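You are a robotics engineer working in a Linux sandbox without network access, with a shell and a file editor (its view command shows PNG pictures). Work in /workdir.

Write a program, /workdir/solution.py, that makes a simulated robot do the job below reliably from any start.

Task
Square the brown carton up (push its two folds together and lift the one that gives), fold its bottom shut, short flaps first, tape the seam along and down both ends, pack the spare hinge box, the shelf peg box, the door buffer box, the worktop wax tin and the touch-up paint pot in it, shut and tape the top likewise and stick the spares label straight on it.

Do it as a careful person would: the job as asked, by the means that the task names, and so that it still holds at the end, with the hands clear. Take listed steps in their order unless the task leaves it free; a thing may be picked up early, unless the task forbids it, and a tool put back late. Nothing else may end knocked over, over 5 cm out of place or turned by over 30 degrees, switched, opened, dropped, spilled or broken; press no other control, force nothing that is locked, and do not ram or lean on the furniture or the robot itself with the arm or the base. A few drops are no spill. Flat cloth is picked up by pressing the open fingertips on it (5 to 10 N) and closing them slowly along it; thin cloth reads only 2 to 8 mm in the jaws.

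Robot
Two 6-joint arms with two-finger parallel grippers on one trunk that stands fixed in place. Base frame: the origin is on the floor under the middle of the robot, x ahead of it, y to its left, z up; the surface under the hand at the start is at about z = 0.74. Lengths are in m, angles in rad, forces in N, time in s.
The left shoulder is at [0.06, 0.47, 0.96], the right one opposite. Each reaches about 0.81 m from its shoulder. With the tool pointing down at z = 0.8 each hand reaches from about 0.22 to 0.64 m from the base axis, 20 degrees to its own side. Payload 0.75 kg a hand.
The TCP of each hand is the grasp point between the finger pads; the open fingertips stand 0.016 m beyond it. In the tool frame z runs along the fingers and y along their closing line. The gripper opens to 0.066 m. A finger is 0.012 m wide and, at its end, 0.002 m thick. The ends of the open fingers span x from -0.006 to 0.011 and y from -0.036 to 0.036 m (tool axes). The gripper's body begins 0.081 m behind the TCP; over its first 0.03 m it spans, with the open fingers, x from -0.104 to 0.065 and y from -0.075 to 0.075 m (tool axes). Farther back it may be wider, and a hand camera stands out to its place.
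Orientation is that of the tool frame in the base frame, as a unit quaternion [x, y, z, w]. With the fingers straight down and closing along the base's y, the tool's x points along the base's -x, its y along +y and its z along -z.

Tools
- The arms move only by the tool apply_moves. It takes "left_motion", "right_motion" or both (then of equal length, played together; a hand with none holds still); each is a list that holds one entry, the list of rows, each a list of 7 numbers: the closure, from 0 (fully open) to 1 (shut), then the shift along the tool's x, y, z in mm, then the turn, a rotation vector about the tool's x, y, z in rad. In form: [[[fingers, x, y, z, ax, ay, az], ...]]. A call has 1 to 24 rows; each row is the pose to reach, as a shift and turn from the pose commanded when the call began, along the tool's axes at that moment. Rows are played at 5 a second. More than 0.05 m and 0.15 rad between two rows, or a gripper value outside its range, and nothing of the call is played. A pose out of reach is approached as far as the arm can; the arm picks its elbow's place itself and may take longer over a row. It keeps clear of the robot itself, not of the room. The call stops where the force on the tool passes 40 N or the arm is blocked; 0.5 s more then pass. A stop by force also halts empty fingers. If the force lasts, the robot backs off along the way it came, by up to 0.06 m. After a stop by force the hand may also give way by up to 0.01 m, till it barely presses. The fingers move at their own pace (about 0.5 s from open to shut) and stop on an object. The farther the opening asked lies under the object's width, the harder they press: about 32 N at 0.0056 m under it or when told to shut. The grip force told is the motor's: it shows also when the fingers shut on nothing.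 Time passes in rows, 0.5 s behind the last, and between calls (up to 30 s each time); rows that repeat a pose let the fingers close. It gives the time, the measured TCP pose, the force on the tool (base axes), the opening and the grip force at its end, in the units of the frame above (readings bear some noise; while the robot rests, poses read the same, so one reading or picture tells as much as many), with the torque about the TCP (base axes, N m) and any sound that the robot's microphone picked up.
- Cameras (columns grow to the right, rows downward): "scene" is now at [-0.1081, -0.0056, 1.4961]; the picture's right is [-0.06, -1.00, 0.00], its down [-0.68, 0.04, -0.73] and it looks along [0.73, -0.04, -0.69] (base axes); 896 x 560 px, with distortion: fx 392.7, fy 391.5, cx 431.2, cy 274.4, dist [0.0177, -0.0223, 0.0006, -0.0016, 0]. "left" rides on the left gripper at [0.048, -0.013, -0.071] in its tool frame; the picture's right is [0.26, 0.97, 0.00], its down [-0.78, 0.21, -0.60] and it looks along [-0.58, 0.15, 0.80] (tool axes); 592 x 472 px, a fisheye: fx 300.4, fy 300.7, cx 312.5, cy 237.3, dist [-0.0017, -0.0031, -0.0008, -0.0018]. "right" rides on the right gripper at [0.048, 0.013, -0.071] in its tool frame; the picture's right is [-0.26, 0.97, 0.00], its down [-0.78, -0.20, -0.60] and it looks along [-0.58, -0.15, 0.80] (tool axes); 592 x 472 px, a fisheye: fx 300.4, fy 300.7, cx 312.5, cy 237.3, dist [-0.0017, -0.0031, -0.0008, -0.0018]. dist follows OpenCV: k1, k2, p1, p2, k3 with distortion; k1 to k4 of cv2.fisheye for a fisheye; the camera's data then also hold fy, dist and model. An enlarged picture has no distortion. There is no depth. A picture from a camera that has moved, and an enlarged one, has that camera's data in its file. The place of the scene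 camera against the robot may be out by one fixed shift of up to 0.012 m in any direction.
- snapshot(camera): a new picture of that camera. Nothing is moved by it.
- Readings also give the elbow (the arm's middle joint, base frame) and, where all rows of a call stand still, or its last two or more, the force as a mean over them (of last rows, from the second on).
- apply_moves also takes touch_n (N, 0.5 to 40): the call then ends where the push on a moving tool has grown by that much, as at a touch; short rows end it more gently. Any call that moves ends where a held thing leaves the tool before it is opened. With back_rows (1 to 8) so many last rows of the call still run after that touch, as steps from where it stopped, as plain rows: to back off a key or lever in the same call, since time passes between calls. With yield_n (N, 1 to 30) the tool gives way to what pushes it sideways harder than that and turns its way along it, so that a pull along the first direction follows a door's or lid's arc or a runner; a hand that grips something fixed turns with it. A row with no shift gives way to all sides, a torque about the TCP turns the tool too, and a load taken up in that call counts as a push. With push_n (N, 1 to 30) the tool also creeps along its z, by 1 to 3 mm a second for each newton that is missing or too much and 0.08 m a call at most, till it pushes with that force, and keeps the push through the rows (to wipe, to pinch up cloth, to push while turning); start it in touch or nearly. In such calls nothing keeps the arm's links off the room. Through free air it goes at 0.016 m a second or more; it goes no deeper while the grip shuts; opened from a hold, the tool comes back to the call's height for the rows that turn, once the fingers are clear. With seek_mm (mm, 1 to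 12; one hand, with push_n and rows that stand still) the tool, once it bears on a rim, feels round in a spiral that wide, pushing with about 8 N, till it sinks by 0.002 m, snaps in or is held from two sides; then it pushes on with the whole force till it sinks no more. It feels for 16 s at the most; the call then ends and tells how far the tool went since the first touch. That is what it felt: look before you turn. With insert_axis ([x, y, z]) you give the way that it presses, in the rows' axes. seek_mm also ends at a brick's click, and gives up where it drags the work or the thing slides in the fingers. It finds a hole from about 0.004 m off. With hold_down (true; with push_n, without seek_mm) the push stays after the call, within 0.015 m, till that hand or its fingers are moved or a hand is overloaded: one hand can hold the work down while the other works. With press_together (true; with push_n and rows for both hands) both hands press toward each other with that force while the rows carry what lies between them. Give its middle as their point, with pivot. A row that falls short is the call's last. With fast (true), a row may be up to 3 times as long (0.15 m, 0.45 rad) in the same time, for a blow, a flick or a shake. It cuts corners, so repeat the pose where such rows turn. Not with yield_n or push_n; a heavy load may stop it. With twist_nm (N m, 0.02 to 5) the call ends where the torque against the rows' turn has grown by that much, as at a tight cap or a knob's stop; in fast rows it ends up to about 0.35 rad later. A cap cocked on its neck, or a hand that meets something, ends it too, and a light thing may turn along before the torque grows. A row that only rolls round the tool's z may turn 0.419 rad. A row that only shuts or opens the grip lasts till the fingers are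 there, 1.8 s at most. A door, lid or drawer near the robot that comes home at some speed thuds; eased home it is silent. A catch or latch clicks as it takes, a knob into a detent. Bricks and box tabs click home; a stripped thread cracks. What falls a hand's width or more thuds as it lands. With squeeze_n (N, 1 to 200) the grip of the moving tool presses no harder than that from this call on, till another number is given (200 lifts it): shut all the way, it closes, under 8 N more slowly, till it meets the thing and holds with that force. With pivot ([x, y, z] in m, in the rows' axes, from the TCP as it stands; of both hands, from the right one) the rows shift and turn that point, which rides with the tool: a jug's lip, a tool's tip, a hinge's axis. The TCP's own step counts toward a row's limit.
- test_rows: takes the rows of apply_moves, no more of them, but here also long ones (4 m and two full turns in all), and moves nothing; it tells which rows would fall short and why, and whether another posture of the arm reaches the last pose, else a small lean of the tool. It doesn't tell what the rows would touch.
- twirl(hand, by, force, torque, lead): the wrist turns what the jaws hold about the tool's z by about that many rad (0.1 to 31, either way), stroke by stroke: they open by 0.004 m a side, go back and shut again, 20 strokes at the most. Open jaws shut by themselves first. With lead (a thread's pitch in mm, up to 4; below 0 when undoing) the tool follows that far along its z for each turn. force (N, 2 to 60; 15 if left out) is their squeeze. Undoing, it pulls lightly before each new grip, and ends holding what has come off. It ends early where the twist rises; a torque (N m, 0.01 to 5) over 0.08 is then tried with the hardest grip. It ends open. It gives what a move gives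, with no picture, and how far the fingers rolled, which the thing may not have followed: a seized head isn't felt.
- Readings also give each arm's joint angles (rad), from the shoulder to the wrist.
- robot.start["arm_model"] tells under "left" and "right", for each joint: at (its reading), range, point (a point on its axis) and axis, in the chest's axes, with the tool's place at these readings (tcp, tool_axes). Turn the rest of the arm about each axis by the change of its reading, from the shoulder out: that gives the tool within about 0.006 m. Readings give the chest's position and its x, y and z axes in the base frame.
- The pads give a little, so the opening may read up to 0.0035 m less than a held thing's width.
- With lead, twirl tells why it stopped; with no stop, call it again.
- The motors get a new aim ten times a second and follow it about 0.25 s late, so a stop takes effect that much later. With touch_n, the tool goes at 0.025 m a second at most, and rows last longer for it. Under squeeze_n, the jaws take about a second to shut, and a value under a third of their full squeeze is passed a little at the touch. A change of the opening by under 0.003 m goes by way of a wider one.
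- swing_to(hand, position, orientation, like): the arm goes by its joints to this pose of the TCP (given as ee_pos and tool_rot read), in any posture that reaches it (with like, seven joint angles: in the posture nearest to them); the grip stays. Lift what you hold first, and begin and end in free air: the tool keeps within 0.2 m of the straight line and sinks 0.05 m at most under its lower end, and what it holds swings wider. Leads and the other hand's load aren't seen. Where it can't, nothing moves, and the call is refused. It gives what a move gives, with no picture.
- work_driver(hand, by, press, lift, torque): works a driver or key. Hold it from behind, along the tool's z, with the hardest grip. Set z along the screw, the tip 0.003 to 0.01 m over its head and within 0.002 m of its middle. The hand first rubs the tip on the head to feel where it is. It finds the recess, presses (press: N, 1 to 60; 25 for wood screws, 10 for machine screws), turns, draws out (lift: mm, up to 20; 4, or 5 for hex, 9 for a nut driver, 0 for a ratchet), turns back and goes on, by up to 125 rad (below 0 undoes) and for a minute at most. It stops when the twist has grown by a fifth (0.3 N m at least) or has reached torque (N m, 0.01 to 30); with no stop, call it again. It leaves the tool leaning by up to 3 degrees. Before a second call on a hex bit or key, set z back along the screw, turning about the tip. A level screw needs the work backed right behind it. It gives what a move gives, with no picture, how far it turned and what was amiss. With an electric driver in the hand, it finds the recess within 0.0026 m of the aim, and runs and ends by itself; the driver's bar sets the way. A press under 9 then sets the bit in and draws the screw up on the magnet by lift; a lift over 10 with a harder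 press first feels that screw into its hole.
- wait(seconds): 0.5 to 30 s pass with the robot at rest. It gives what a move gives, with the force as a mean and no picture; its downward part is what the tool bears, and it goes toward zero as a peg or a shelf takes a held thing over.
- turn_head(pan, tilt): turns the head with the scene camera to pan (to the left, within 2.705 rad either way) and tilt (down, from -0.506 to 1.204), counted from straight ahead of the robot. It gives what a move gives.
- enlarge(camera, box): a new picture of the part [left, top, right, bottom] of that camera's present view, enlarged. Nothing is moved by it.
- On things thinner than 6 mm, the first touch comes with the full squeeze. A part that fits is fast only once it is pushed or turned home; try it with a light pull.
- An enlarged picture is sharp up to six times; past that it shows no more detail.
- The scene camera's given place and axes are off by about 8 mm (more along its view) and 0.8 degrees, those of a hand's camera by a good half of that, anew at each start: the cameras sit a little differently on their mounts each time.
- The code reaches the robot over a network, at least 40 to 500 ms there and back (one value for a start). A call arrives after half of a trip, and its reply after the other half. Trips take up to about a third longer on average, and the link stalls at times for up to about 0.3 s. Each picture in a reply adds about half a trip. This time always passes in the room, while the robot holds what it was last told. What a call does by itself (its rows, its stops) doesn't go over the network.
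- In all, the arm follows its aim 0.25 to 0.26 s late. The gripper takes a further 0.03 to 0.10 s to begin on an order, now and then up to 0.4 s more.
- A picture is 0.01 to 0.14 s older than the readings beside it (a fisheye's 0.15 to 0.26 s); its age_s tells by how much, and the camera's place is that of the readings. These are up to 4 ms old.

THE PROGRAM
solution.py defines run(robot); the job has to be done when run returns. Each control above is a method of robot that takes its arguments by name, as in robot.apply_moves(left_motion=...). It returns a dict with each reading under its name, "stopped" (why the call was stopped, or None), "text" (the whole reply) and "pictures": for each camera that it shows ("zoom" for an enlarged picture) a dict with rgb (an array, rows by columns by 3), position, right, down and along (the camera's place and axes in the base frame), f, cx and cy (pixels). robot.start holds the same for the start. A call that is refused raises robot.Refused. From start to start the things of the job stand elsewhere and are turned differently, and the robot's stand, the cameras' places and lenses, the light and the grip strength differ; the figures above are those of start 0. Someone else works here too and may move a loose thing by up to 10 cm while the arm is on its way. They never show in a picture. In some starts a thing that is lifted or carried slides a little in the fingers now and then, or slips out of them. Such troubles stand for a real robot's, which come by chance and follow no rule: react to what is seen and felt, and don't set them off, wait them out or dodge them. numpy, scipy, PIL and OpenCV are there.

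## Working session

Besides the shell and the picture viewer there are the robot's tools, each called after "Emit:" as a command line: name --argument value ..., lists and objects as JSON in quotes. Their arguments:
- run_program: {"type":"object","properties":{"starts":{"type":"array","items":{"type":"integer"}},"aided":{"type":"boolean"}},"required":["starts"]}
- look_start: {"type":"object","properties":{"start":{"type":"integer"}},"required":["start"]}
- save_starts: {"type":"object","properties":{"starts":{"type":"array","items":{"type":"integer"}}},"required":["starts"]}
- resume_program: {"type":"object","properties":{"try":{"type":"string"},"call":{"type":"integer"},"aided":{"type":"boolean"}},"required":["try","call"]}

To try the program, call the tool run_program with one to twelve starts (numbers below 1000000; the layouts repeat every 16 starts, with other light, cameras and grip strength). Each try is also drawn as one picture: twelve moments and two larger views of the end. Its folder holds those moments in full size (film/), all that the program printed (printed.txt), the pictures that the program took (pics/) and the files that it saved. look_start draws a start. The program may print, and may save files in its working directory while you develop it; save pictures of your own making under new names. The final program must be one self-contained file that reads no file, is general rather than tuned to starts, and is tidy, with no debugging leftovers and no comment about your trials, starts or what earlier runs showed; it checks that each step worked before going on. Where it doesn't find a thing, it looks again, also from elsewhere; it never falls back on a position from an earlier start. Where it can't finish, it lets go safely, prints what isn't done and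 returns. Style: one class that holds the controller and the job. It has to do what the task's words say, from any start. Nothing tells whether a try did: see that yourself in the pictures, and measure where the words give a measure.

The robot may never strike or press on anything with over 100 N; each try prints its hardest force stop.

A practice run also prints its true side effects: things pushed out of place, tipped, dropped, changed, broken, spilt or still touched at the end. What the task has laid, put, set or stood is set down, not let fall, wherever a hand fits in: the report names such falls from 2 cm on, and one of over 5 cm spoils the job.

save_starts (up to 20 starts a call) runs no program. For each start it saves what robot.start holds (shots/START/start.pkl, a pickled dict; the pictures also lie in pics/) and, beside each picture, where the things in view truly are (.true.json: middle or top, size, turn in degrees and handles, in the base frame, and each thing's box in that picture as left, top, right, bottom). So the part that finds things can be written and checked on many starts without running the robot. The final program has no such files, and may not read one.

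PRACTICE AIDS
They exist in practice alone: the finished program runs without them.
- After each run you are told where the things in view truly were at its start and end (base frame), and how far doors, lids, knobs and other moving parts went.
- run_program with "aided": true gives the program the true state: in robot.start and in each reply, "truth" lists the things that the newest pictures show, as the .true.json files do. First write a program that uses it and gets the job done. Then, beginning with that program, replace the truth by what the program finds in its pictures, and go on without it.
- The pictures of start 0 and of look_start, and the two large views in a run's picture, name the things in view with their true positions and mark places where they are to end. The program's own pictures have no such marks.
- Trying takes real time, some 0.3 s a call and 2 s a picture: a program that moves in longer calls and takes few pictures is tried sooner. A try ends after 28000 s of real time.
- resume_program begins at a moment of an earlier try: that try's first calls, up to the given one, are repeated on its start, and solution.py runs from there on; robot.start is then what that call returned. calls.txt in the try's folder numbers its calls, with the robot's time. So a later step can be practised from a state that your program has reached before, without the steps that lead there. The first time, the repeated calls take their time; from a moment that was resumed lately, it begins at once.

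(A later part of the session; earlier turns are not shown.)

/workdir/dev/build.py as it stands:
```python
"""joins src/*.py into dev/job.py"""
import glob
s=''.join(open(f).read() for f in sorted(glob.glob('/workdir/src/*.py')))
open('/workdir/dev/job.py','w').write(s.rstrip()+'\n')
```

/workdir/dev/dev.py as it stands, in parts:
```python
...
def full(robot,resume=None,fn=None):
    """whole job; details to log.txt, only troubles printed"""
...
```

```bash
cd /workdir; cat > solution.py <<'E'
import sys; sys.path.insert(0,'/workdir/dev')
from dev import *
def run(robot):
    full(robot)
E
```

```text
(no output)
```

Emit:
run_program --starts '[0,1,2,3,4]' --aided true

```text
start 0: the program ran to its end; ended at 2191 s after 829 calls; force stops 1, the hardest at 47 N; side effects: none; picture: runs/122_start0/film.png
truly, at the start (base frame, m): brown carton middle [0.421, -0.212, 0.742], turned -76.0 degrees; spare hinge box middle [0.295, 0.156, 0.757], turned -90.0 degrees; brown carton inside top [0.378, -0.223, 0.828], turned -76.0 degrees; shelf peg box middle [0.295, 0.047, 0.753], turned -54.0 degrees; door buffer box middle [0.447, 0.244, 0.755], turned 159.0 degrees; worktop wax tin middle [0.436, -0.006, 0.753], turned -93.0 degrees; touch-up paint pot middle [0.519, -0.026, 0.765], turned 159.0 degrees; spares label middle [0.45, 0.124, 0.815], turned -86.0 degrees; label feeder middle [0.476, 0.126, 0.777], turned -86.0 degrees; brown carton left bottom flap middle [0.325, -0.199, 0.749], turned to 0.0 degrees (shut 90.0, open 0.0); brown carton front bottom flap middle [0.33, -0.234, 0.742], turned to 0.0 degrees (shut 90.0, open 0.0); brown carton left wall middle [0.413, -0.178, 0.749], turned to 2.0 degrees (shut 90.0, open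 0.0); brown carton back bottom flap middle [0.371, -0.399, 0.752], turned to 0.0 degrees (shut 90.0, open 0.0); brown carton back wall middle [0.462, -0.377, 0.752], turned to 178.0 degrees (shut 90.0, open 0.0); brown carton left top flap middle [0.5, -0.156, 0.749], turned to 0.0 degrees (shut 90.0, open 0.0); brown carton front top flap middle [0.512, -0.189, 0.742], turned to 0.0 degrees (shut 90.0, open 0.0)
truly, at the end (base frame, m): brown carton middle [0.416, -0.032, 0.792], turned 0.0 degrees; spares label middle [0.414, -0.072, 0.845], turned -89.0 degrees; blue tape gun middle [0.496, -0.579, 0.769], turned 7.0 degrees
truly, parts that move: brown carton left bottom flap turns from 90 (shut) to 0 (open) degrees: 0 at the start, -0.5 to 157.3 on the way, 89.7 at the end; brown carton front bottom flap turns from 90 (shut) to 0 (open) degrees: 0 at the start, -1.7 to 90.3 on the way, 90 at the end; brown carton left wall turns from 90 (shut) to 0 (open) degrees: 2 at the start, 2 to 122.8 on the way, 88.2 at the end; brown carton back bottom flap turns from 90 (shut) to 0 (open) degrees: 0 at the start, -1.4 to 90.3 on the way, 90 at the end; brown carton back wall turns from 90 (shut) to 0 (open) degrees: 178 at the start, 45 to 178 on the way, 91.8 at the end; brown carton left top flap turns from 90 (shut) to 0 (open) degrees: 0 at the start, -0.1 to 153.4 on the way, 90 at the end; brown carton front top flap turns from 90 (shut) to 0 (open) degrees: 0 at the start, -85.6 to 90.3 on the way, 90.2 at the end; brown carton back top flap turns from 90 (shut) to 0 (open) degrees: 0 at the start, -94.8 to 90.3 on the way, 89.9 at the end
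[249] open_carton: a move fell short: stopped in row 11 (right hand): the force on the tool passed its limit at 47 N (the readings are f open_carton:1904 push_folds:1398
[421] tape | rrr| r| r| snap
[768] tape | rrr| r| rsnap, r| snap
[825] The carton is packed, taped and labelled.
1971s real

start 1: the program ran to its end; ended at 1218 s after 550 calls; force stops 0; side effects: none; picture: runs/122_start1/film.png
truly, at the start (base frame, m): brown carton middle [0.379, -0.102, 0.742], turned -75.0 degrees; spare hinge box middle [0.35, 0.371, 0.757], turned 17.0 degrees; brown carton inside top [0.336, -0.114, 0.828], turned -75.0 degrees; shelf peg box middle [0.368, 0.247, 0.753], turned -36.0 degrees; door buffer box middle [0.486, 0.3, 0.755], turned -93.0 degrees; worktop wax tin middle [0.5, 0.181, 0.753], turned 59.0 degrees; touch-up paint pot middle [0.395, 0.136, 0.765], turned 145.0 degrees; spares label middle [0.627, 0.195, 0.815], turned -118.0 degrees; brown carton left bottom flap middle [0.283, -0.091, 0.749], turned to 0.0 degrees (shut 90.0, open 0.0); brown carton left wall middle [0.37, -0.068, 0.749], turned to 2.0 degrees (shut 90.0, open 0.0); brown carton front bottom flap middle [0.288, -0.126, 0.742], turned to 0.0 degrees (shut 90.0, open 0.0); brown carton left top flap middle [0.457, -0.046, 0.749], turned to 0.0 degrees (shut 90.0, open 0.0); brown carton front top flap middle [0.47, -0.078, 0.742], turned to 0.0 degrees (shut 90.0, open 0.0); brown carton back bottom flap middle [0.331, -0.29, 0.752], turned to 0.0 degrees (shut 90.0, open 0.0); brown carton back wall middle [0.422, -0.267, 0.752], turned to 178.0 degrees (shut 90.0, open 0.0); brown carton back top flap middle [0.513, -0.243, 0.752], turned to 0.0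 degrees (shut 90.0, open 0.0)
truly, at the end (base frame, m): brown carton middle [0.346, -0.091, 0.876], turned -133.0 degrees; spare hinge box middle [0.35, 0.371, 0.757], turned 17.0 degrees; shelf peg box middle [0.368, 0.247, 0.753], turned -36.0 degrees; door buffer box middle [0.486, 0.3, 0.755], turned -93.0 degrees; worktop wax tin middle [0.5, 0.181, 0.753], turned 59.0 degrees; touch-up paint pot middle [0.395, 0.136, 0.765], turned 145.0 degrees; spares label middle [0.627, 0.195, 0.815], turned -118.0 degrees
truly, parts that move: brown carton left bottom flap turns from 90 (shut) to 0 (open) degrees: 0 at the start, -2.7 to 156.2 on the way, 88.7 at the end; brown carton left wall turns from 90 (shut) to 0 (open) degrees: 2 at the start, 2 to 119.8 on the way, 88.3 at the end; brown carton front bottom flap turns from 90 (shut) to 0 (open) degrees: 0 at the start, -5 to 88 on the way, 51.3 at the end; brown carton left top flap turns from 90 (shut) to 0 (open) degrees: 0 at the start, 0 to 0 on the way, -0 at the end; brown carton front top flap turns from 90 (shut) to 0 (open) degrees: 0 at the start, 0 to 2.8 on the way, 1.9 at the end; brown carton back bottom flap turns from 90 (shut) to 0 (open) degrees: 0 at the start, -1.5 to 90.7 on the way, 53.7 at the end; brown carton back wall turns from 90 (shut) to 0 (open) degrees: 178 at the start, 47.6 to 178 on the way, 91.7 at the end; brown carton back top flap turns from 90 (shut) to 0 (open) degrees: 0 at the start, -1.7 to 0.5 on the way, -0.5 at the end
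[283] shut_and_tape: a short flap stands too high shut_and_tape:1910 shut_short_flaps:1573
[345] shut_and_tape: a short flap stands too high shut_and_tape:1910 shut_short_flaps:1573
[415] shut_and_tape: a short flap stands too high shut_and_tape:1910 shut_short_flaps:1573
[539] shut_and_tape: a move fell short: stopped in row 8 (right hand): the held thing left the tool; the commanded pose is now the measu shut_and_tape:1913 tape_seam:1711 take_gun:1667 by:710
[549] Stopped because a move fell short: stopped in row 8 (right hand): the held thing left the tool; the commanded pose is now the meas shut_and_tape:1913 tape_seam:1711 take_gun:1667 by:710
1097s real

start 2: the program ran to its end; ended at 645 s after 352 calls; force stops 0; side effects: none; picture: runs/122_start2/film.png
truly, at the start (base frame, m): brown carton middle [0.461, -0.145, 0.742], turned -110.0 degrees; spare hinge box middle [0.365, 0.274, 0.757], turned -45.0 degrees; brown carton inside top [0.419, -0.13, 0.828], turned -110.0 degrees; shelf peg box middle [0.388, 0.171, 0.753], turned -84.0 degrees; door buffer box middle [0.464, 0.251, 0.755], turned 50.0 degrees; worktop wax tin middle [0.502, 0.109, 0.753], turned 61.0 degrees; touch-up paint pot middle [0.355, 0.075, 0.765], turned -42.0 degrees; spares label middle [0.651, 0.125, 0.815], turned -62.0 degrees; brown carton left bottom flap middle [0.388, -0.082, 0.749], turned to 0.0 degrees (shut 90.0, open 0.0); brown carton front bottom flap middle [0.373, -0.113, 0.742], turned to 0.0 degrees (shut 90.0, open 0.0); brown carton back bottom flap middle [0.316, -0.273, 0.752], turned to 0.0 degrees (shut 90.0, open 0.0); brown carton left wall middle [0.473, -0.112, 0.749], turned to 2.0 degrees (shut 90.0, open 0.0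); brown carton back wall middle [0.404, -0.305, 0.752], turned to 178.0 degrees (shut 90.0, open 0.0); label feeder middle [0.673, 0.137, 0.777], turned -62.0 degrees; brown carton left top flap middle [0.558, -0.142, 0.749], turned to 0.0 degrees (shut 90.0, open 0.0); brown carton front top flap middle [0.55, -0.176, 0.742], turned to 0.0 degrees (shut 90.0, open 0.0)
truly, at the end (base frame, m): brown carton middle [0.468, -0.135, 0.742], turned -78.0 degrees; spare hinge box middle [0.365, 0.274, 0.757], turned -45.0 degrees; brown carton inside top [0.424, -0.145, 0.828], turned -78.0 degrees; shelf peg box middle [0.388, 0.171, 0.753], turned -84.0 degrees; door buffer box middle [0.464, 0.251, 0.755], turned 50.0 degrees; worktop wax tin middle [0.6, 0.268, 0.753], turned 48.0 degrees; touch-up paint pot middle [0.438, 0.368, 0.765], turned -54.0 degrees; spares label middle [0.651, 0.125, 0.815], turned -62.0 degrees
truly, parts that move: brown carton left bottom flap turns from 90 (shut) to 0 (open) degrees: 0 at the start, 0 to 0 on the way, 0 at the end; brown carton front bottom flap turns from 90 (shut) to 0 (open) degrees: 0 at the start, 0 to 0.1 on the way, 0.1 at the end; brown carton back bottom flap turns from 90 (shut) to 0 (open) degrees: 0 at the start, 0 to 0 on the way, 0 at the end; brown carton left wall turns from 90 (shut) to 0 (open) degrees: 2 at the start, 2 to 85.5 on the way, 27.7 at the end; brown carton back wall turns from 90 (shut) to 0 (open) degrees: 178 at the start, 94.5 to 178 on the way, 152.3 at the end; brown carton left top flap turns from 90 (shut) to 0 (open) degrees: 0 at the start, 0 to 0 on the way, 0 at the end; brown carton front top flap turns from 90 (shut) to 0 (open) degrees: 0 at the start, 0 to 0.9 on the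 way, 0.9 at the end; brown carton right bottom flap turns from 90 (shut) to 0 (open) degrees: -0 at the start, -0 to 0.3 on the way, 0.3 at the end
[252] open_carton: the carton has not opened far enough open_carton:1904 push_folds:1403
[285] open_carton: the carton has not opened far enough open_carton:1904 push_folds:1403
[314] open_carton: the carton has not opened far enough open_carton:1904 push_folds:1403
[347] open_carton: the carton has not opened far enough open_carton:1904 push_folds:1403
[351] Stopped because the carton has not opened far enough. open_carton:1904 push_folds:1403
618s real

start 3: the program ran to its end; ended at 727 s after 324 calls; force stops 0; side effects: none; picture: runs/122_start3/film.png
truly, at the start (base frame, m): brown carton middle [0.446, -0.131, 0.742], turned -95.0 degrees; spare hinge box middle [0.383, 0.174, 0.757], turned -34.0 degrees; brown carton inside top [0.402, -0.126, 0.828], turned -95.0 degrees; shelf peg box middle [0.367, 0.077, 0.753], turned 166.0 degrees; door buffer box middle [0.536, 0.276, 0.755], turned 175.0 degrees; worktop wax tin middle [0.608, 0.039, 0.753], turned 162.0 degrees; touch-up paint pot middle [0.581, 0.171, 0.765], turned 164.0 degrees; spares label middle [0.675, 0.196, 0.815], turned -68.0 degrees; brown carton left bottom flap middle [0.36, -0.087, 0.749], turned to 0.0 degrees (shut 90.0, open 0.0); brown carton front bottom flap middle [0.353, -0.122, 0.742], turned to 0.0 degrees (shut 90.0, open 0.0); brown carton left wall middle [0.45, -0.096, 0.749], turned to 2.0 degrees (shut 90.0, open 0.0); brown carton back bottom flap middle [0.337, -0.291, 0.752], turned to 0.0 degrees (shut 90.0, open 0.0); brown carton back wall middle [0.431, -0.3, 0.752], turned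 to 178.0 degrees (shut 90.0, open 0.0); brown carton left top flap middle [0.539, -0.104, 0.749], turned to 0.0 degrees (shut 90.0, open 0.0); brown carton right bottom flap middle [0.338, -0.326, 0.745], turned to -0.0 degrees (shut 90.0, open 0.0); brown carton front top flap middle [0.54, -0.139, 0.742], turned to 0.0 degrees (shut 90.0, open 0.0)
truly, at the end (base frame, m): brown carton middle [0.47, -0.116, 0.742], turned -78.0 degrees; spare hinge box middle [0.383, 0.174, 0.757], turned -34.0 degrees; brown carton inside top [0.426, -0.125, 0.828], turned -78.0 degrees; shelf peg box middle [0.362, 0.311, 0.753], turned 180.0 degrees; door buffer box middle [0.536, 0.276, 0.755], turned 175.0 degrees; worktop wax tin middle [0.466, 0.392, 0.753], turned 139.0 degrees; touch-up paint pot middle [0.581, 0.171, 0.765], turned 164.0 degrees; spares label middle [0.675, 0.196, 0.815], turned -68.0 degrees
truly, parts that move: brown carton left bottom flap turns from 90 (shut) to 0 (open) degrees: 0 at the start, 0 to 0.5 on the way, 0.4 at the end; brown carton front bottom flap turns from 90 (shut) to 0 (open) degrees: 0 at the start, 0 to 0.3 on the way, 0.2 at the end; brown carton left wall turns from 90 (shut) to 0 (open) degrees: 2 at the start, 2 to 72.1 on the way, 20.3 at the end; brown carton back bottom flap turns from 90 (shut) to 0 (open) degrees: 0 at the start, 0 to 0 on the way, 0 at the end; brown carton back wall turns from 90 (shut) to 0 (open) degrees: 178 at the start, 107.9 to 178 on the way, 159.7 at the end; brown carton left top flap turns from 90 (shut) to 0 (open) degrees: 0 at the start, 0 to 0 on the way, 0 at the end; brown carton right bottom flap turns from 90 (shut) to 0 (open) degrees: -0 at the start, -0 to 1.8 on the way,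 1 at the end; brown carton front top flap turns from 90 (shut) to 0 (open) degrees: 0 at the start, 0 to 0.2 on the way, 0.2 at the end
[232] open_carton: the carton has not opened far enough open_carton:1904 push_folds:1403
[261] open_carton: the carton has not opened far enough open_carton:1904 push_folds:1403
[290] open_carton: the carton has not opened far enough open_carton:1904 push_folds:1403
[319] open_carton: the carton has not opened far enough open_carton:1904 push_folds:1403
[323] Stopped because the carton has not opened far enough. open_carton:1904 push_folds:1403
707s real

start 4: the program ran to its end; ended at 1302 s after 630 calls; force stops 0; side effects: none; picture: runs/122_start4/film.png
truly, at the start (base frame, m): brown carton middle [0.375, -0.298, 0.742], turned -92.0 degrees; spare hinge box middle [0.332, 0.174, 0.757], turned 71.0 degrees; brown carton inside top [0.33, -0.296, 0.828], turned -92.0 degrees; shelf peg box middle [0.492, -0.021, 0.753], turned -32.0 degrees; door buffer box middle [0.456, -0.098, 0.755], turned 170.0 degrees; worktop wax tin middle [0.304, -0.095, 0.753], turned -63.0 degrees; touch-up paint pot middle [0.566, -0.201, 0.765], turned -99.0 degrees; spares label middle [0.45, 0.137, 0.815], turned -97.0 degrees; brown carton front bottom flap middle [0.281, -0.295, 0.742], turned to 0.0 degrees (shut 90.0, open 0.0); brown carton back bottom flap middle [0.275, -0.464, 0.752], turned to 0.0 degrees (shut 90.0, open 0.0); brown carton left bottom flap middle [0.286, -0.26, 0.749], turned to 0.0 degrees (shut 90.0, open 0.0); brown carton back wall middle [0.369, -0.468, 0.752], turned to 178.0 degrees (shut 90.0, open 0.0); brown carton left wall middle [0.376, -0.263, 0.749], turned to 2.0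 degrees (shut 90.0, open 0.0); brown carton front top flap middle [0.469, -0.301, 0.742], turned to 0.0 degrees (shut 90.0, open 0.0); brown carton left top flap middle [0.466, -0.266, 0.749], turned to 0.0 degrees (shut 90.0, open 0.0); brown carton back top flap middle [0.463, -0.471, 0.752], turned to 0.0 degrees (shut 90.0, open 0.0)
truly, at the end (base frame, m): brown carton middle [0.376, -0.118, 0.864], turned -83.0 degrees; spare hinge box middle [0.332, 0.174, 0.757], turned 71.0 degrees; shelf peg box middle [0.605, 0.254, 0.753], turned -46.0 degrees; door buffer box middle [0.287, 0.304, 0.755], turned 0.0 degrees; worktop wax tin middle [0.465, 0.281, 0.753], turned -77.0 degrees; touch-up paint pot middle [0.386, 0.264, 0.765], turned -57.0 degrees; spares label middle [0.45, 0.137, 0.815], turned -97.0 degrees; blue tape gun middle [0.457, -0.702, 0.769], turned 23.0 degrees; brown carton back top flap middle [0.305, -0.301, 0.863], turned to 0.1 degrees (shut 90.0, open 0.0)
truly, parts that move: brown carton front bottom flap turns from 90 (shut) to 0 (open) degrees: 0 at the start, -1.7 to 90.3 on the way, 90.2 at the end; brown carton back bottom flap turns from 90 (shut) to 0 (open) degrees: 0 at the start, -1.6 to 90.4 on the way, 90 at the end; brown carton left bottom flap turns from 90 (shut) to 0 (open) degrees: 0 at the start, -1.3 to 159.4 on the way, 90 at the end; brown carton back wall turns from 90 (shut) to 0 (open) degrees: 178 at the start, 45 to 178 on the way, 92.2 at the end; brown carton left wall turns from 90 (shut) to 0 (open) degrees: 2 at the start, 2 to 113.4 on the way, 87.8 at the end; brown carton front top flap turns from 90 (shut) to 0 (open) degrees: 0 at the start, -0.9 to 3.7 on the way, -0.6 at the end; brown carton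 left top flap turns from 90 (shut) to 0 (open) degrees: 0 at the start, -0.2 to 1 on the way, 1 at the end; brown carton back top flap turns from 90 (shut) to 0 (open) degrees: 0 at the start, -2.8 to 1 on the way, 0.1 at the end
[149] clear_away: the fingers came down on the shelf peg box clear_away:1149 shift_good:1107 pick:1073
[333] open_carton: the carton has not opened far enough open_carton:1904 push_folds:1403
[466] shut_and_tape: the right hand cannot reach [ 0.46 -0.09  1.03] shut_and_tape:1910 shut_short_flaps:1564 drag_far_flap:1553
[566] tape | rrr| r| r| snap
[611] stand_upright: the carton is not as it should be stand_upright:1918 turn_over:1284 find_carton:1219 see_carton:134 see_carton:1200
[629] Stopped because the carton is not as it should be. survey:945 find_carton:1219 see_carton:134 see_carton:1200
1296s real
```

```bash
cd /workdir; ls; wc -l src/*.py dev/*.py; ls runs | tail -8
```

```text
dev
pics
runs
shots
solution.py
src
start0
tmp
    81 src/00_head.py
   211 src/10_geom.py
   285 src/20_vision.py
   270 src/30_motion.py
   192 src/40_eyes.py
   122 src/50_goods.py
   262 src/60_carton.py
   211 src/70_flaps.py
   101 src/75_tape.py
   118 src/80_pack.py
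    90 src/90_job.py
   168 dev/base.py
     8 dev/box.py
     4 dev/build.py
    38 dev/cal0.py
    16 dev/col.py
   136 dev/ctl.py
   193 dev/dev.py
    41 dev/dry.py
    11 dev/ed.py
    19 dev/gun.py
  1943 dev/job.py
    47 dev/kin.py
    23 dev/lag.py
    35 dev/lag2.py
    26 dev/layouts.py
    15 dev/lint.py
    11 dev/mg.py
    14 dev/mo.py
    91 dev/mock.py
    21 dev/mont.py
    12 dev/ov.py
    13 dev/rect.py
    25 dev/rep.py
    11 dev/scan1.py
    17 dev/scan2.py
    21 dev/scan3.py
     7 dev/scan4.py
    25 dev/st.py
   133 dev/steps.py
    26 dev/tips.py
    19 dev/tips2.py
    23 dev/vis.py
  5135 total
119_start3
120_start3
121_start3
122_start0
122_start1
122_start2
122_start3
122_start4
```

```bash
cd /workdir; cat src/90_job.py; cat dev/dev.py 2>/dev/null | head -220
```

```text
    # ---- the job ----

    def withdraw(self):
        """Put back what the hands still hold, and bring them clear."""
        for hand in HANDS[::-1]:
            with suppress(Trouble):
                self.settle(hand)
                held = self.held.get(hand)
                if held and self.gap(hand) > 0.01:
                    self.by(hand, 0.03 * Z, step=0.012)
                    self.set_down(hand, [shift(held.home, 0.06 * Z), held.home])
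            self.held.pop(hand, None)
            self.load.pop(hand, None)
            self.nose[hand] = TIP * Z
            with suppress(Trouble):
                self.grip(min(self.closure[hand], 0.6), hand)
            with suppress(Trouble):
                if np.linalg.norm(self.at(hand)[:3, 3] - PARKS[hand]) > 0.03:
                    self.back_off(hand)
        self.park()

    def attempt(self, step, *arguments, tries=4):
        """Do a step; after trouble, draw back, look at everything anew and try again."""
        for left in range(tries - 1, -1, -1):
            try:
                return step(*arguments)
            except Trouble as trouble:
                print(f"{step.__name__}: {trouble}")
                self.withdraw()
                if not left or isinstance(trouble, NoRoom) and left < tries - 1:
                    raise
                self.survey()

    def get_ready(self):
        """Learn the errors of the arms and the camera, find everything and make room."""
        self.face_table()
        self.calibrate(12, False)
        self.survey()
        self.attempt(self.calibrate, 3, True)
        self.survey()
        self.clear_table()
        self.attempt(self.calibrate, 3, True)
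        self.survey()

    def open_carton(self):
        if self.carton.height is None:
            if self.carton.row[3] < rad(8):
                self.lay_ready()
            if self.carton.row[3] < rad(32):
                self.push_folds()
            self.stand_up()
        self.square()

    def shut_and_tape(self):
        self.slide(WORK, WORK_YAW, 0.025)
        self.shut_short_flaps()
        self.slide(WORK, WORK_YAW)
        self.shut_long_flaps()
        self.tape_seam()

    def stand_upright(self):
        self.slide((max(0.4, self.edge + 0.11), -0.19), rad(10))
        if self.carton.height == INVERTED:
            self.turn_over()
        self.spread_long_flaps()

    def label_carton(self):
        self.slide((0.42, -0.12), 0)
        self.stick_label()

    def work(self):
        """Do the whole job, or tell what is left of it."""
        plan = [("squaring the carton up", self.open_carton), ("shutting and taping its bottom", self.shut_and_tape),
                ("standing it upright", self.stand_upright), *[(f"packing the {name}", self.pack, name) for name in GOODS],
                ("shutting and taping its top", self.shut_and_tape), ("sticking the label on", self.label_carton)]
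        try:
            self.get_ready()
            while plan:
                self.attempt(*plan[0][1:])
                del plan[0]
            print("The carton is packed, taped and labelled.")
        except Trouble as trouble:
            with suppress(Trouble):
                self.withdraw()
            print(f"Stopped because {trouble}. Not done: {', '.join(step[0] for step in plan)}.")


def run(robot):
    Packer(robot).work()
"""development wrapper round job.Packer: state per call, truth, debug pictures"""
import sys,os,glob,pickle,json,time; sys.path.insert(0,'/workdir/dev')
import build
from job import *
import job
np.set_printoptions(precision=4,suppress=True,linewidth=170)
from base import project as proj0
D=np.radians
class Dev(Packer):
    verbose=False
    SKIP=('robot','now','n','_v')
    def __init__(s,robot,resume=None):
        s.n=0; s.truth={}; s.st={}
        Packer.__init__(s,robot); s.settruth(robot.start)
        if resume and robot.start['clock']>0:
            s.n=resume[1]; st={}
            with open(glob.glob(f'/workdir/runs/{resume[0]}*/state.pkl')[0],'rb') as fh:
                while True:
                    try: k,v=pickle.load(fh); st[k]=v
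                    except Exception: break
            for k in sorted(st):
                if k<s.n:
                    with open('state.pkl','ab') as g: pickle.dump((k,st[k]),g)
            s.__dict__.update(pickle.loads(st[s.n]))
    def settruth(s,r):
        if isinstance(r.get('truth'),list):
            s.truth={t['name']:t for t in r['truth']}; s.st.setdefault('seen',{}).update(s.truth)
    def save(s):
        with open('state.pkl','ab') as f: pickle.dump((s.n,pickle.dumps({k:v for k,v in s.__dict__.items() if k not in s.SKIP})),f)
    def call(s,name,**kw):
        s.n+=1
        try: r=Packer.call(s,name,**kw)
        except NoRoom: s.n-=1; raise
        if name in('snapshot','enlarge'): s.settruth(r)
        s.save()
        if s.__class__.watch and name in('apply_moves','wait') and 'travel' not in [f.function for f in __import__('inspect').stack(0)]:
            now=s.now; s.view(s.__class__.watch[0],s.__class__.watch[1],True); s.now=now; fr=[sys._getframe(k) for k in range(1,8) if len(__import__('inspect').stack(0))>k]
            fr=next((f for f in fr if f.f_code.co_name not in('play','move','go','by','grip','call','wrapped')),fr[-1]); s.brief(f'{fr.f_code.co_name[:6]}:{fr.f_lineno}')
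        return r
    watch=None; split=False
    def gun_truth(s):
        t=s.truth.get('blue tape gun'); G0=s.at('right')@inverse(s.held['right'].grip)
        if not t or 'handles' not in t: return None
        c=np.array(t['centre']); h=np.array(t['handles'][0])
        def res(x):
            R=Rotation.from_rotvec(x).as_matrix()@G0[:3,:3]
            return np.r_[(R@[-0.0943,-0.0168,-0.004]-(h-c))/0.0005,wrap(np.arctan2(R[1,0],R[0,0])-D(t['yaw']))/0.008*np.hypot(R[0,0],R[1,0]),(np.arccos(np.clip(R[2,2],-1,1))-D(t['tilt']))/0.008]
        return pose(c,Rotation.from_rotvec(least_squares(res,np.zeros(3)).x).as_matrix()@G0[:3,:3])
    def rollers(s):
        _,f,n=s.frame(); A=np.array([f,n,Z]); o=''; O=s.top(); t=s.truth.get('brown carton')
        for tag,G in (('est',s.at('right')@inverse(s.held['right'].grip)),('true',s.gun_truth())):
            if G is None: continue
            if tag=='true' and t:
                f=min((k*heading(D(t['yaw'])) for k in (1,-1)),key=lambda v:-v@f); n=np.cross(Z,f); A=np.array([f,n,Z]); c=np.array(t['centre'])
                O=min((c+k*(WIDTH+BOARD/2)*n for k in (1,-1)),key=lambda v:np.linalg.norm(v-O)); O[2]=s.top()[2]
            o+=f"{tag}{(A@(put(G,ROLLER)-O)*1000).round().astype(int).tolist()}p{np.degrees(np.arctan2(-G[2,0],G[:3,0]@f)):.0f}w{np.degrees(G[:3,2]@f):.0f},{np.degrees(G[2,2]):.0f} ".replace(', ',',')
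        return o+f"g{s.gap('right')*1000:.1f}"
    def move(s,paths,push=None,**kw):
        if not s.split or any(isinstance(p,np.ndarray) for p in paths.values()): return Packer.move(s,paths,push=push,**kw)
        n=min(len(p) for p in paths.values()); F={h:np.broadcast_to((push or {}).get(h,0.0),(len(p),3)) for h,p in paths.items()}
        for k in range(0,n,s.split): Packer.move(s,{h:p[k:min(k+s.split,n)] for h,p in paths.items()},push={h:F[h][k:min(k+s.split,n)] for h in paths},**kw)
    def peek(s,P,way,hands=HANDS):
        """hand camera picture of a point from the side that way points to"""
        for h in hands:
            cam=np.array([0.048,-0.013 if h=='left' else 0.013,-0.071]); out=[]
            for d,az,el,dip,tw,roll in product((0.2,0.26),(0,30,-30,50,-50),(35,50),(80,60,40),(0,50,-50,100,-100),(1,-1)):
                w=heading(np.arctan2(way[1],way[0])+rad(az)); eye=P+d*dipped(w,-el); g=heading(np.arctan2(-w[1],-w[0])+rad(tw))
                T=along(tool(eye,dipped(g,dip),roll*np.cross(Z,g)),-cam)
                if (T[:3,:3]@[-0.58,0,0.8])@unit(P-eye)>0.85: out.append([T])
            try: T=s.choose(h,out,0,near=0.03)
            except NoRoom: continue
            s.closure[h]=0.0; w=Dev.watch; Dev.watch=None; s.travel(h,T); pic=s.call('snapshot',camera=h)['pictures'][h]; d=P-pic['position']
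            v=np.array([d@pic['right'],d@pic['down'],d@pic['along']]); r=np.hypot(*v[:2]); uv=v[:2]/r*np.arctan2(r,v[2])*pic['f']+[pic['cx'],pic['cy']]
            s.call('enlarge',camera=h,box=[int(x) for x in (max(uv[0]-130,0),max(uv[1]-100,0),min(uv[0]+130,592),min(uv[1]+100,472))]); s.park(h); Dev.watch=w; return
        print('no peek')
    def ends(s):
        _,f,n=s.frame()
        for k in (1,-1): s.peek(s.top()+k*0.124*f-0.03*Z,k*f,HANDS[::k])
    def brief(s,tag):
        T=s.truth; c=T.get('brown carton'); inv=s.carton.height!=UPRIGHT; names=('left','front','right','back') if inv else ('right','front','left','back')
        fl=' '.join('-' if v is None else f'{v:.0f}' for v in [T.get(f'brown carton {n} {"bottom" if inv else "top"} flap',{}).get('now') for n in names])
        h=' '.join(f"{h[0]}{(s.lag(h)*1000).round().astype(int).tolist()}F{np.round(s.now[h+'_ft_force']).astype(int).tolist()}".replace(' ','') for h in HANDS if np.linalg.norm(s.aim[h][:3,3]-PARKS[h])>0.02)
        g=T.get('blue tape gun')
        if g and getattr(s.held.get('right'),'name','')=='tape gun' and 'grip' in vars(s.held['right']):
            h=h[h.index('r['):]+' '+s.rollers()
        print(f"{s.n} {tag} {s.carterr()} [{fl}] {h}",*re.findall(r"heard:.*",s.now['text']))
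    def look(s,middle,half):
        v=Packer.look(s,middle,half)
        with open('views.pkl','ab') as f: pickle.dump(SimpleNamespace(eye=v.eye,f=v.f,centre=v.centre,size=v.size,table=s.table_tones,n=s.n,truth=s.truth,q={h:s.joints(h) for h in HANDS},gap={h:s.gap(h) for h in HANDS},middle=middle,half=half),f)
        s._v=v; return v
    def do(s,f,*a):
        try: f(*a); s.mark(f.__name__)
        except Trouble as e:
            import traceback; print('TROUBLE',f.__name__,e,[(t.name,t.lineno) for t in traceback.extract_tb(e.__traceback__)][1:4]); s.show(); s.look(WORK+0.1*Z,0.3); raise SystemExit
    def mark(s,tag): s.save(); print(f'== {tag} [{s.n}]')
    def show(s,tag='',hands=HANDS):
        o=f'[{s.n}] {tag}'
        for h in ([hands] if isinstance(hands,str) else hands):
            o+=f' | {h[0]} {s.at(h)[:3,3].round(3)} e{(s.lag(h)*1000).round(1)} {np.degrees(np.linalg.norm(turn_between(s.at(h),s.aim[h]))):.1f}d F{np.round(s.now[h+"_ft_force"])} g{s.gap(h)*1000:.1f}'
        for l in s.now['text'].split('\n'):
            if not l.startswith(('clock','left_','right_','chest','head pan','left joints','right joints','stops so')) and 'f, cx and cy' not in l: o+=' // '+l
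        print(o)
    def view(s,P,half=0.3,quiet=False):
        pic=s.st.get('scenepic')
        if pic is None: pic=s.st['scenepic']={k:v for k,v in s.call('snapshot',camera='scene')['pictures']['scene'].items() if k!='rgb'}
        uv=proj0(pic,P)[0]; w=half*pic['f']/np.linalg.norm(np.array(P)-pic['position']); h=w*0.75
        z=s.call('enlarge',camera='scene',box=[int(v) for v in (max(uv[0]-w,0),max(uv[1]-h,0),min(uv[0]+w,896),min(uv[1]+h,560))])
        if not quiet: s.tsum()
        return z['pictures']['zoom']
    def tsum(s):
        T=s.truth; g=lambda n:T.get("brown carton "+n,{}).get("now"); c=T.get("brown carton")
        f=lambda e:" ".join(k[0].upper()+str(g(k+" "+e+" flap")) for k in ("left","right","front","back") if g(k+" "+e+" flap") is not None)
        print(f"   T[{s.n}] wall",s.wall(),"| bot",f("bottom"),"| top",f("top"),"|","" if not c else (c["centre"],c["yaw"],c["tilt"]))
    def wall(s):
        g=lambda n:s.truth.get("brown carton "+n,{}).get("now")
        return g("left wall") or g("right wall") or (g("back wall") and round(180-g("back wall"),1))
    def true_things(s):
        for n,t in s.st['seen'].items():
            if 'size' in t and 'centre' in t and not n.startswith('brown') and n!='spares label':
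                s.things[n]=(flat(t['centre'],D(t['yaw'])),np.array(t['size'])/2)
    def lying(s):
        t=s.truth['brown carton']; a=heading(D(t['yaw'])); return np.array([*t['centre'][:2],0.74]),a,np.cross(Z,a)
    def choose(s,hand,paths,closure=None,without=(),**kw):
        try: return Packer.choose(s,hand,paths,closure,without,**kw)
        except Trouble:
            names=['table']+[n for n in s.things if n not in without]+['other']
            for p in paths[:4*s.verbose]:
                room,tr=best_track(hand,p)
                c=None if tr is None else s.clearances(hand,tr,closure,('table',*without)).min(axis=0)
                print('# room',round(room,2),None if tr is None else (len(tr),{n:round(float(v),3) for n,v in zip(names,c) if v<0.01}))
            raise
    def see_carton(s,*a,**k):
        k0=k.get('least',0.2); t0=time.time()
        try: v=Packer.see_carton(s,*a,**k)
        finally:
            v=s.__dict__.pop('_v'); 
            lines=carton_points(carton_lines(v,s.faces(),s.carton.row,s.carton.height),[s.carton.row],s.carton.height)[0]
            s.overlay(v,lines); r=s.carton.row
            print(f'[{s.n}] C {r[0]:.3f} {r[1]:.3f} {np.degrees(r[2]):.0f} {np.degrees(r[3]):.0f} f{edge_fit(v,lines):.2f} {s.carterr()}{s.flaperr()}')
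        return v
    def overlay(s,v,lines):
        im=v.rgb.copy()
        for l in project(v,lines): cv2.line(im,tuple((l[0]*16).astype(int)),tuple(((l[0]+0.4*(l[1]-l[0]))*16).astype(int)),(0,255,255),1,cv2.LINE_AA,4)
        cv2.imwrite(f'o{s.n:04d}.jpg',im[...,::-1])
    def flaperr(s):
        if s.carton.height is None: return ''
        inv=s.carton.height==INVERTED; names=('left','front','right','back') if inv else ('right','front','left','back')
        t=[s.truth.get(f'brown carton {n} {"bottom" if inv else "top"} flap',{}).get('now') for n in names]
        return ' |'+' '.join(f'{np.degrees(b):.0f}/'+('-' if v is None else f'{v:.0f}') for b,v in zip(s.carton.upper,t))
    def carterr(s):
        t=s.truth.get('brown carton')
        if t is None: return '?'
        x,y,yaw,ph=s.carton.row; w=s.wall()
        if s.carton.height is None: return f"e{(x-t['centre'][0])*1000:.0f},{(y-t['centre'][1])*1000:.0f},{np.degrees(yaw)-t['yaw']:.0f} w{w} t{t['tilt']}"
        d=min((np.array([x,y])+k*(WIDTH*heading(yaw+ph)+BOARD/2*heading(yaw+np.pi/2))[:2]-t['centre'][:2] for k in (1,-1)),key=np.linalg.norm)
        return f"e{d[0]*1000:.0f},{d[1]*1000:.0f},{np.degrees(wrap(yaw-D(t['yaw']),np.pi)):.0f} w{w} t{t['tilt']}"
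    def report(s):
        for n,(T,h) in s.things.items():
            t=s.st.get('seen',{}).get({'tape gun':'blue tape gun'}.get(n,n))
            if n=='tape gun': T=s.gun
            if n=='label feeder': t=s.st.get('seen',{}).get('spares label'); T=s.label@flat([0,0,0],-np.pi/2)
            if t and 'centre' in t: print(n[:12],((T[:3,3]-t['centre'])*1000).round(1)[:2],round(float(np.degrees(wrap(yaw_of(T)-D(t['yaw']),np.pi))),1),end='; ')
        print('edge',round(s.edge,3),round(s.left_edge,3),'leaflet',s.things['leaflet'][0][:2,3].round(2),round(np.degrees(yaw_of(s.things['leaflet'][0]))),s.things['leaflet'][1].round(2))
    def true_up(s,h):
        e=s.lag(h); n=s.n; Packer.true_up(s,h)
        if s.n>n: print(f'[{n}] trim {h[0]}',(e*1000).round(),s.n-n,(s.lag(h)*1000).round(),s.q[h][4].round(2))
    def touch_table(s,h,T):
        try: return Packer.touch_table(s,h,T)
        finally: print(f'[{s.n}] touch {h} {T[:2,3].round(2)} z {(finger_ends(s.at(h),s.gap(h))[:,2].min()-0.74)*1000:.1f} lag {s.lag(h)[2]*1000:.1f} F {np.round(s.now[h+"_ft_force"])}')

def full(robot,resume=None,fn=None):
    """whole job; details to log.txt, only troubles printed"""
    import builtins,traceback,dev
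    log=open('log.txt','w',buffering=1); s=Dev(robot,resume); t0=time.time(); real=builtins.print
    def quiet(*a,**k): real(*a,**k,file=log)
    def loud(*a,**k):
        e=sys.exc_info()[1]; where=[] if e is None else [f'{t.name}:{t.lineno}' for t in traceback.extract_tb(e.__traceback__) if t.name not in('attempt','work','wrapped','call','play','check_move','move','go')][:5]
        for f in (log,sys.stdout): real(f'[{s.n}]',*[str(x).split(' Not done')[0][:130] for x in a],*where,file=f)
    dev.print=quiet; job.print=loud
    for name in 'survey clear_table clear_away lay_ready push_folds stand_up square slide shut_short_flaps shut_long_flaps take_gun see_gun tape_seam turn_over spread_long_flaps pack take_label stick_label'.split():
        def wrapped(self,*a,_f=getattr(Packer,name),_n=name):
            r=_f(self,*a); self.save(); quiet(f'== {_n} {a[0] if _n in("pack","clear_away") else ""} [{self.n}] {time.time()-t0:.0f}s')
            if _n=='survey': self.report()
            if _n=='tape_seam':
                real(f'[{self.n}] tape',self.heard.replace('heard:','|').replace('rip, ','r').replace('rip','r'))
                if Dev.peeks: self.ends(); self.save()
            if _n=='pack' and a[0] in self.truth: quiet((inverse(self.berth(a[0]))@np.r_[self.truth[a[0]]['centre'],1]*1000).round()[:3],self.truth[a[0]].get('tilt'),round(self.drift,4))
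            return r
        wrapped.__name__=name; setattr(Dev,name,wrapped)
    try: (fn or Packer.work)(s)
    except Exception: real(f'[{s.n}]',traceback.format_exc()[-700:])
    s.look(WORK+0.05*Z,0.3); real(f'{time.time()-t0:.0f}s real')
Dev.peeks=True
```

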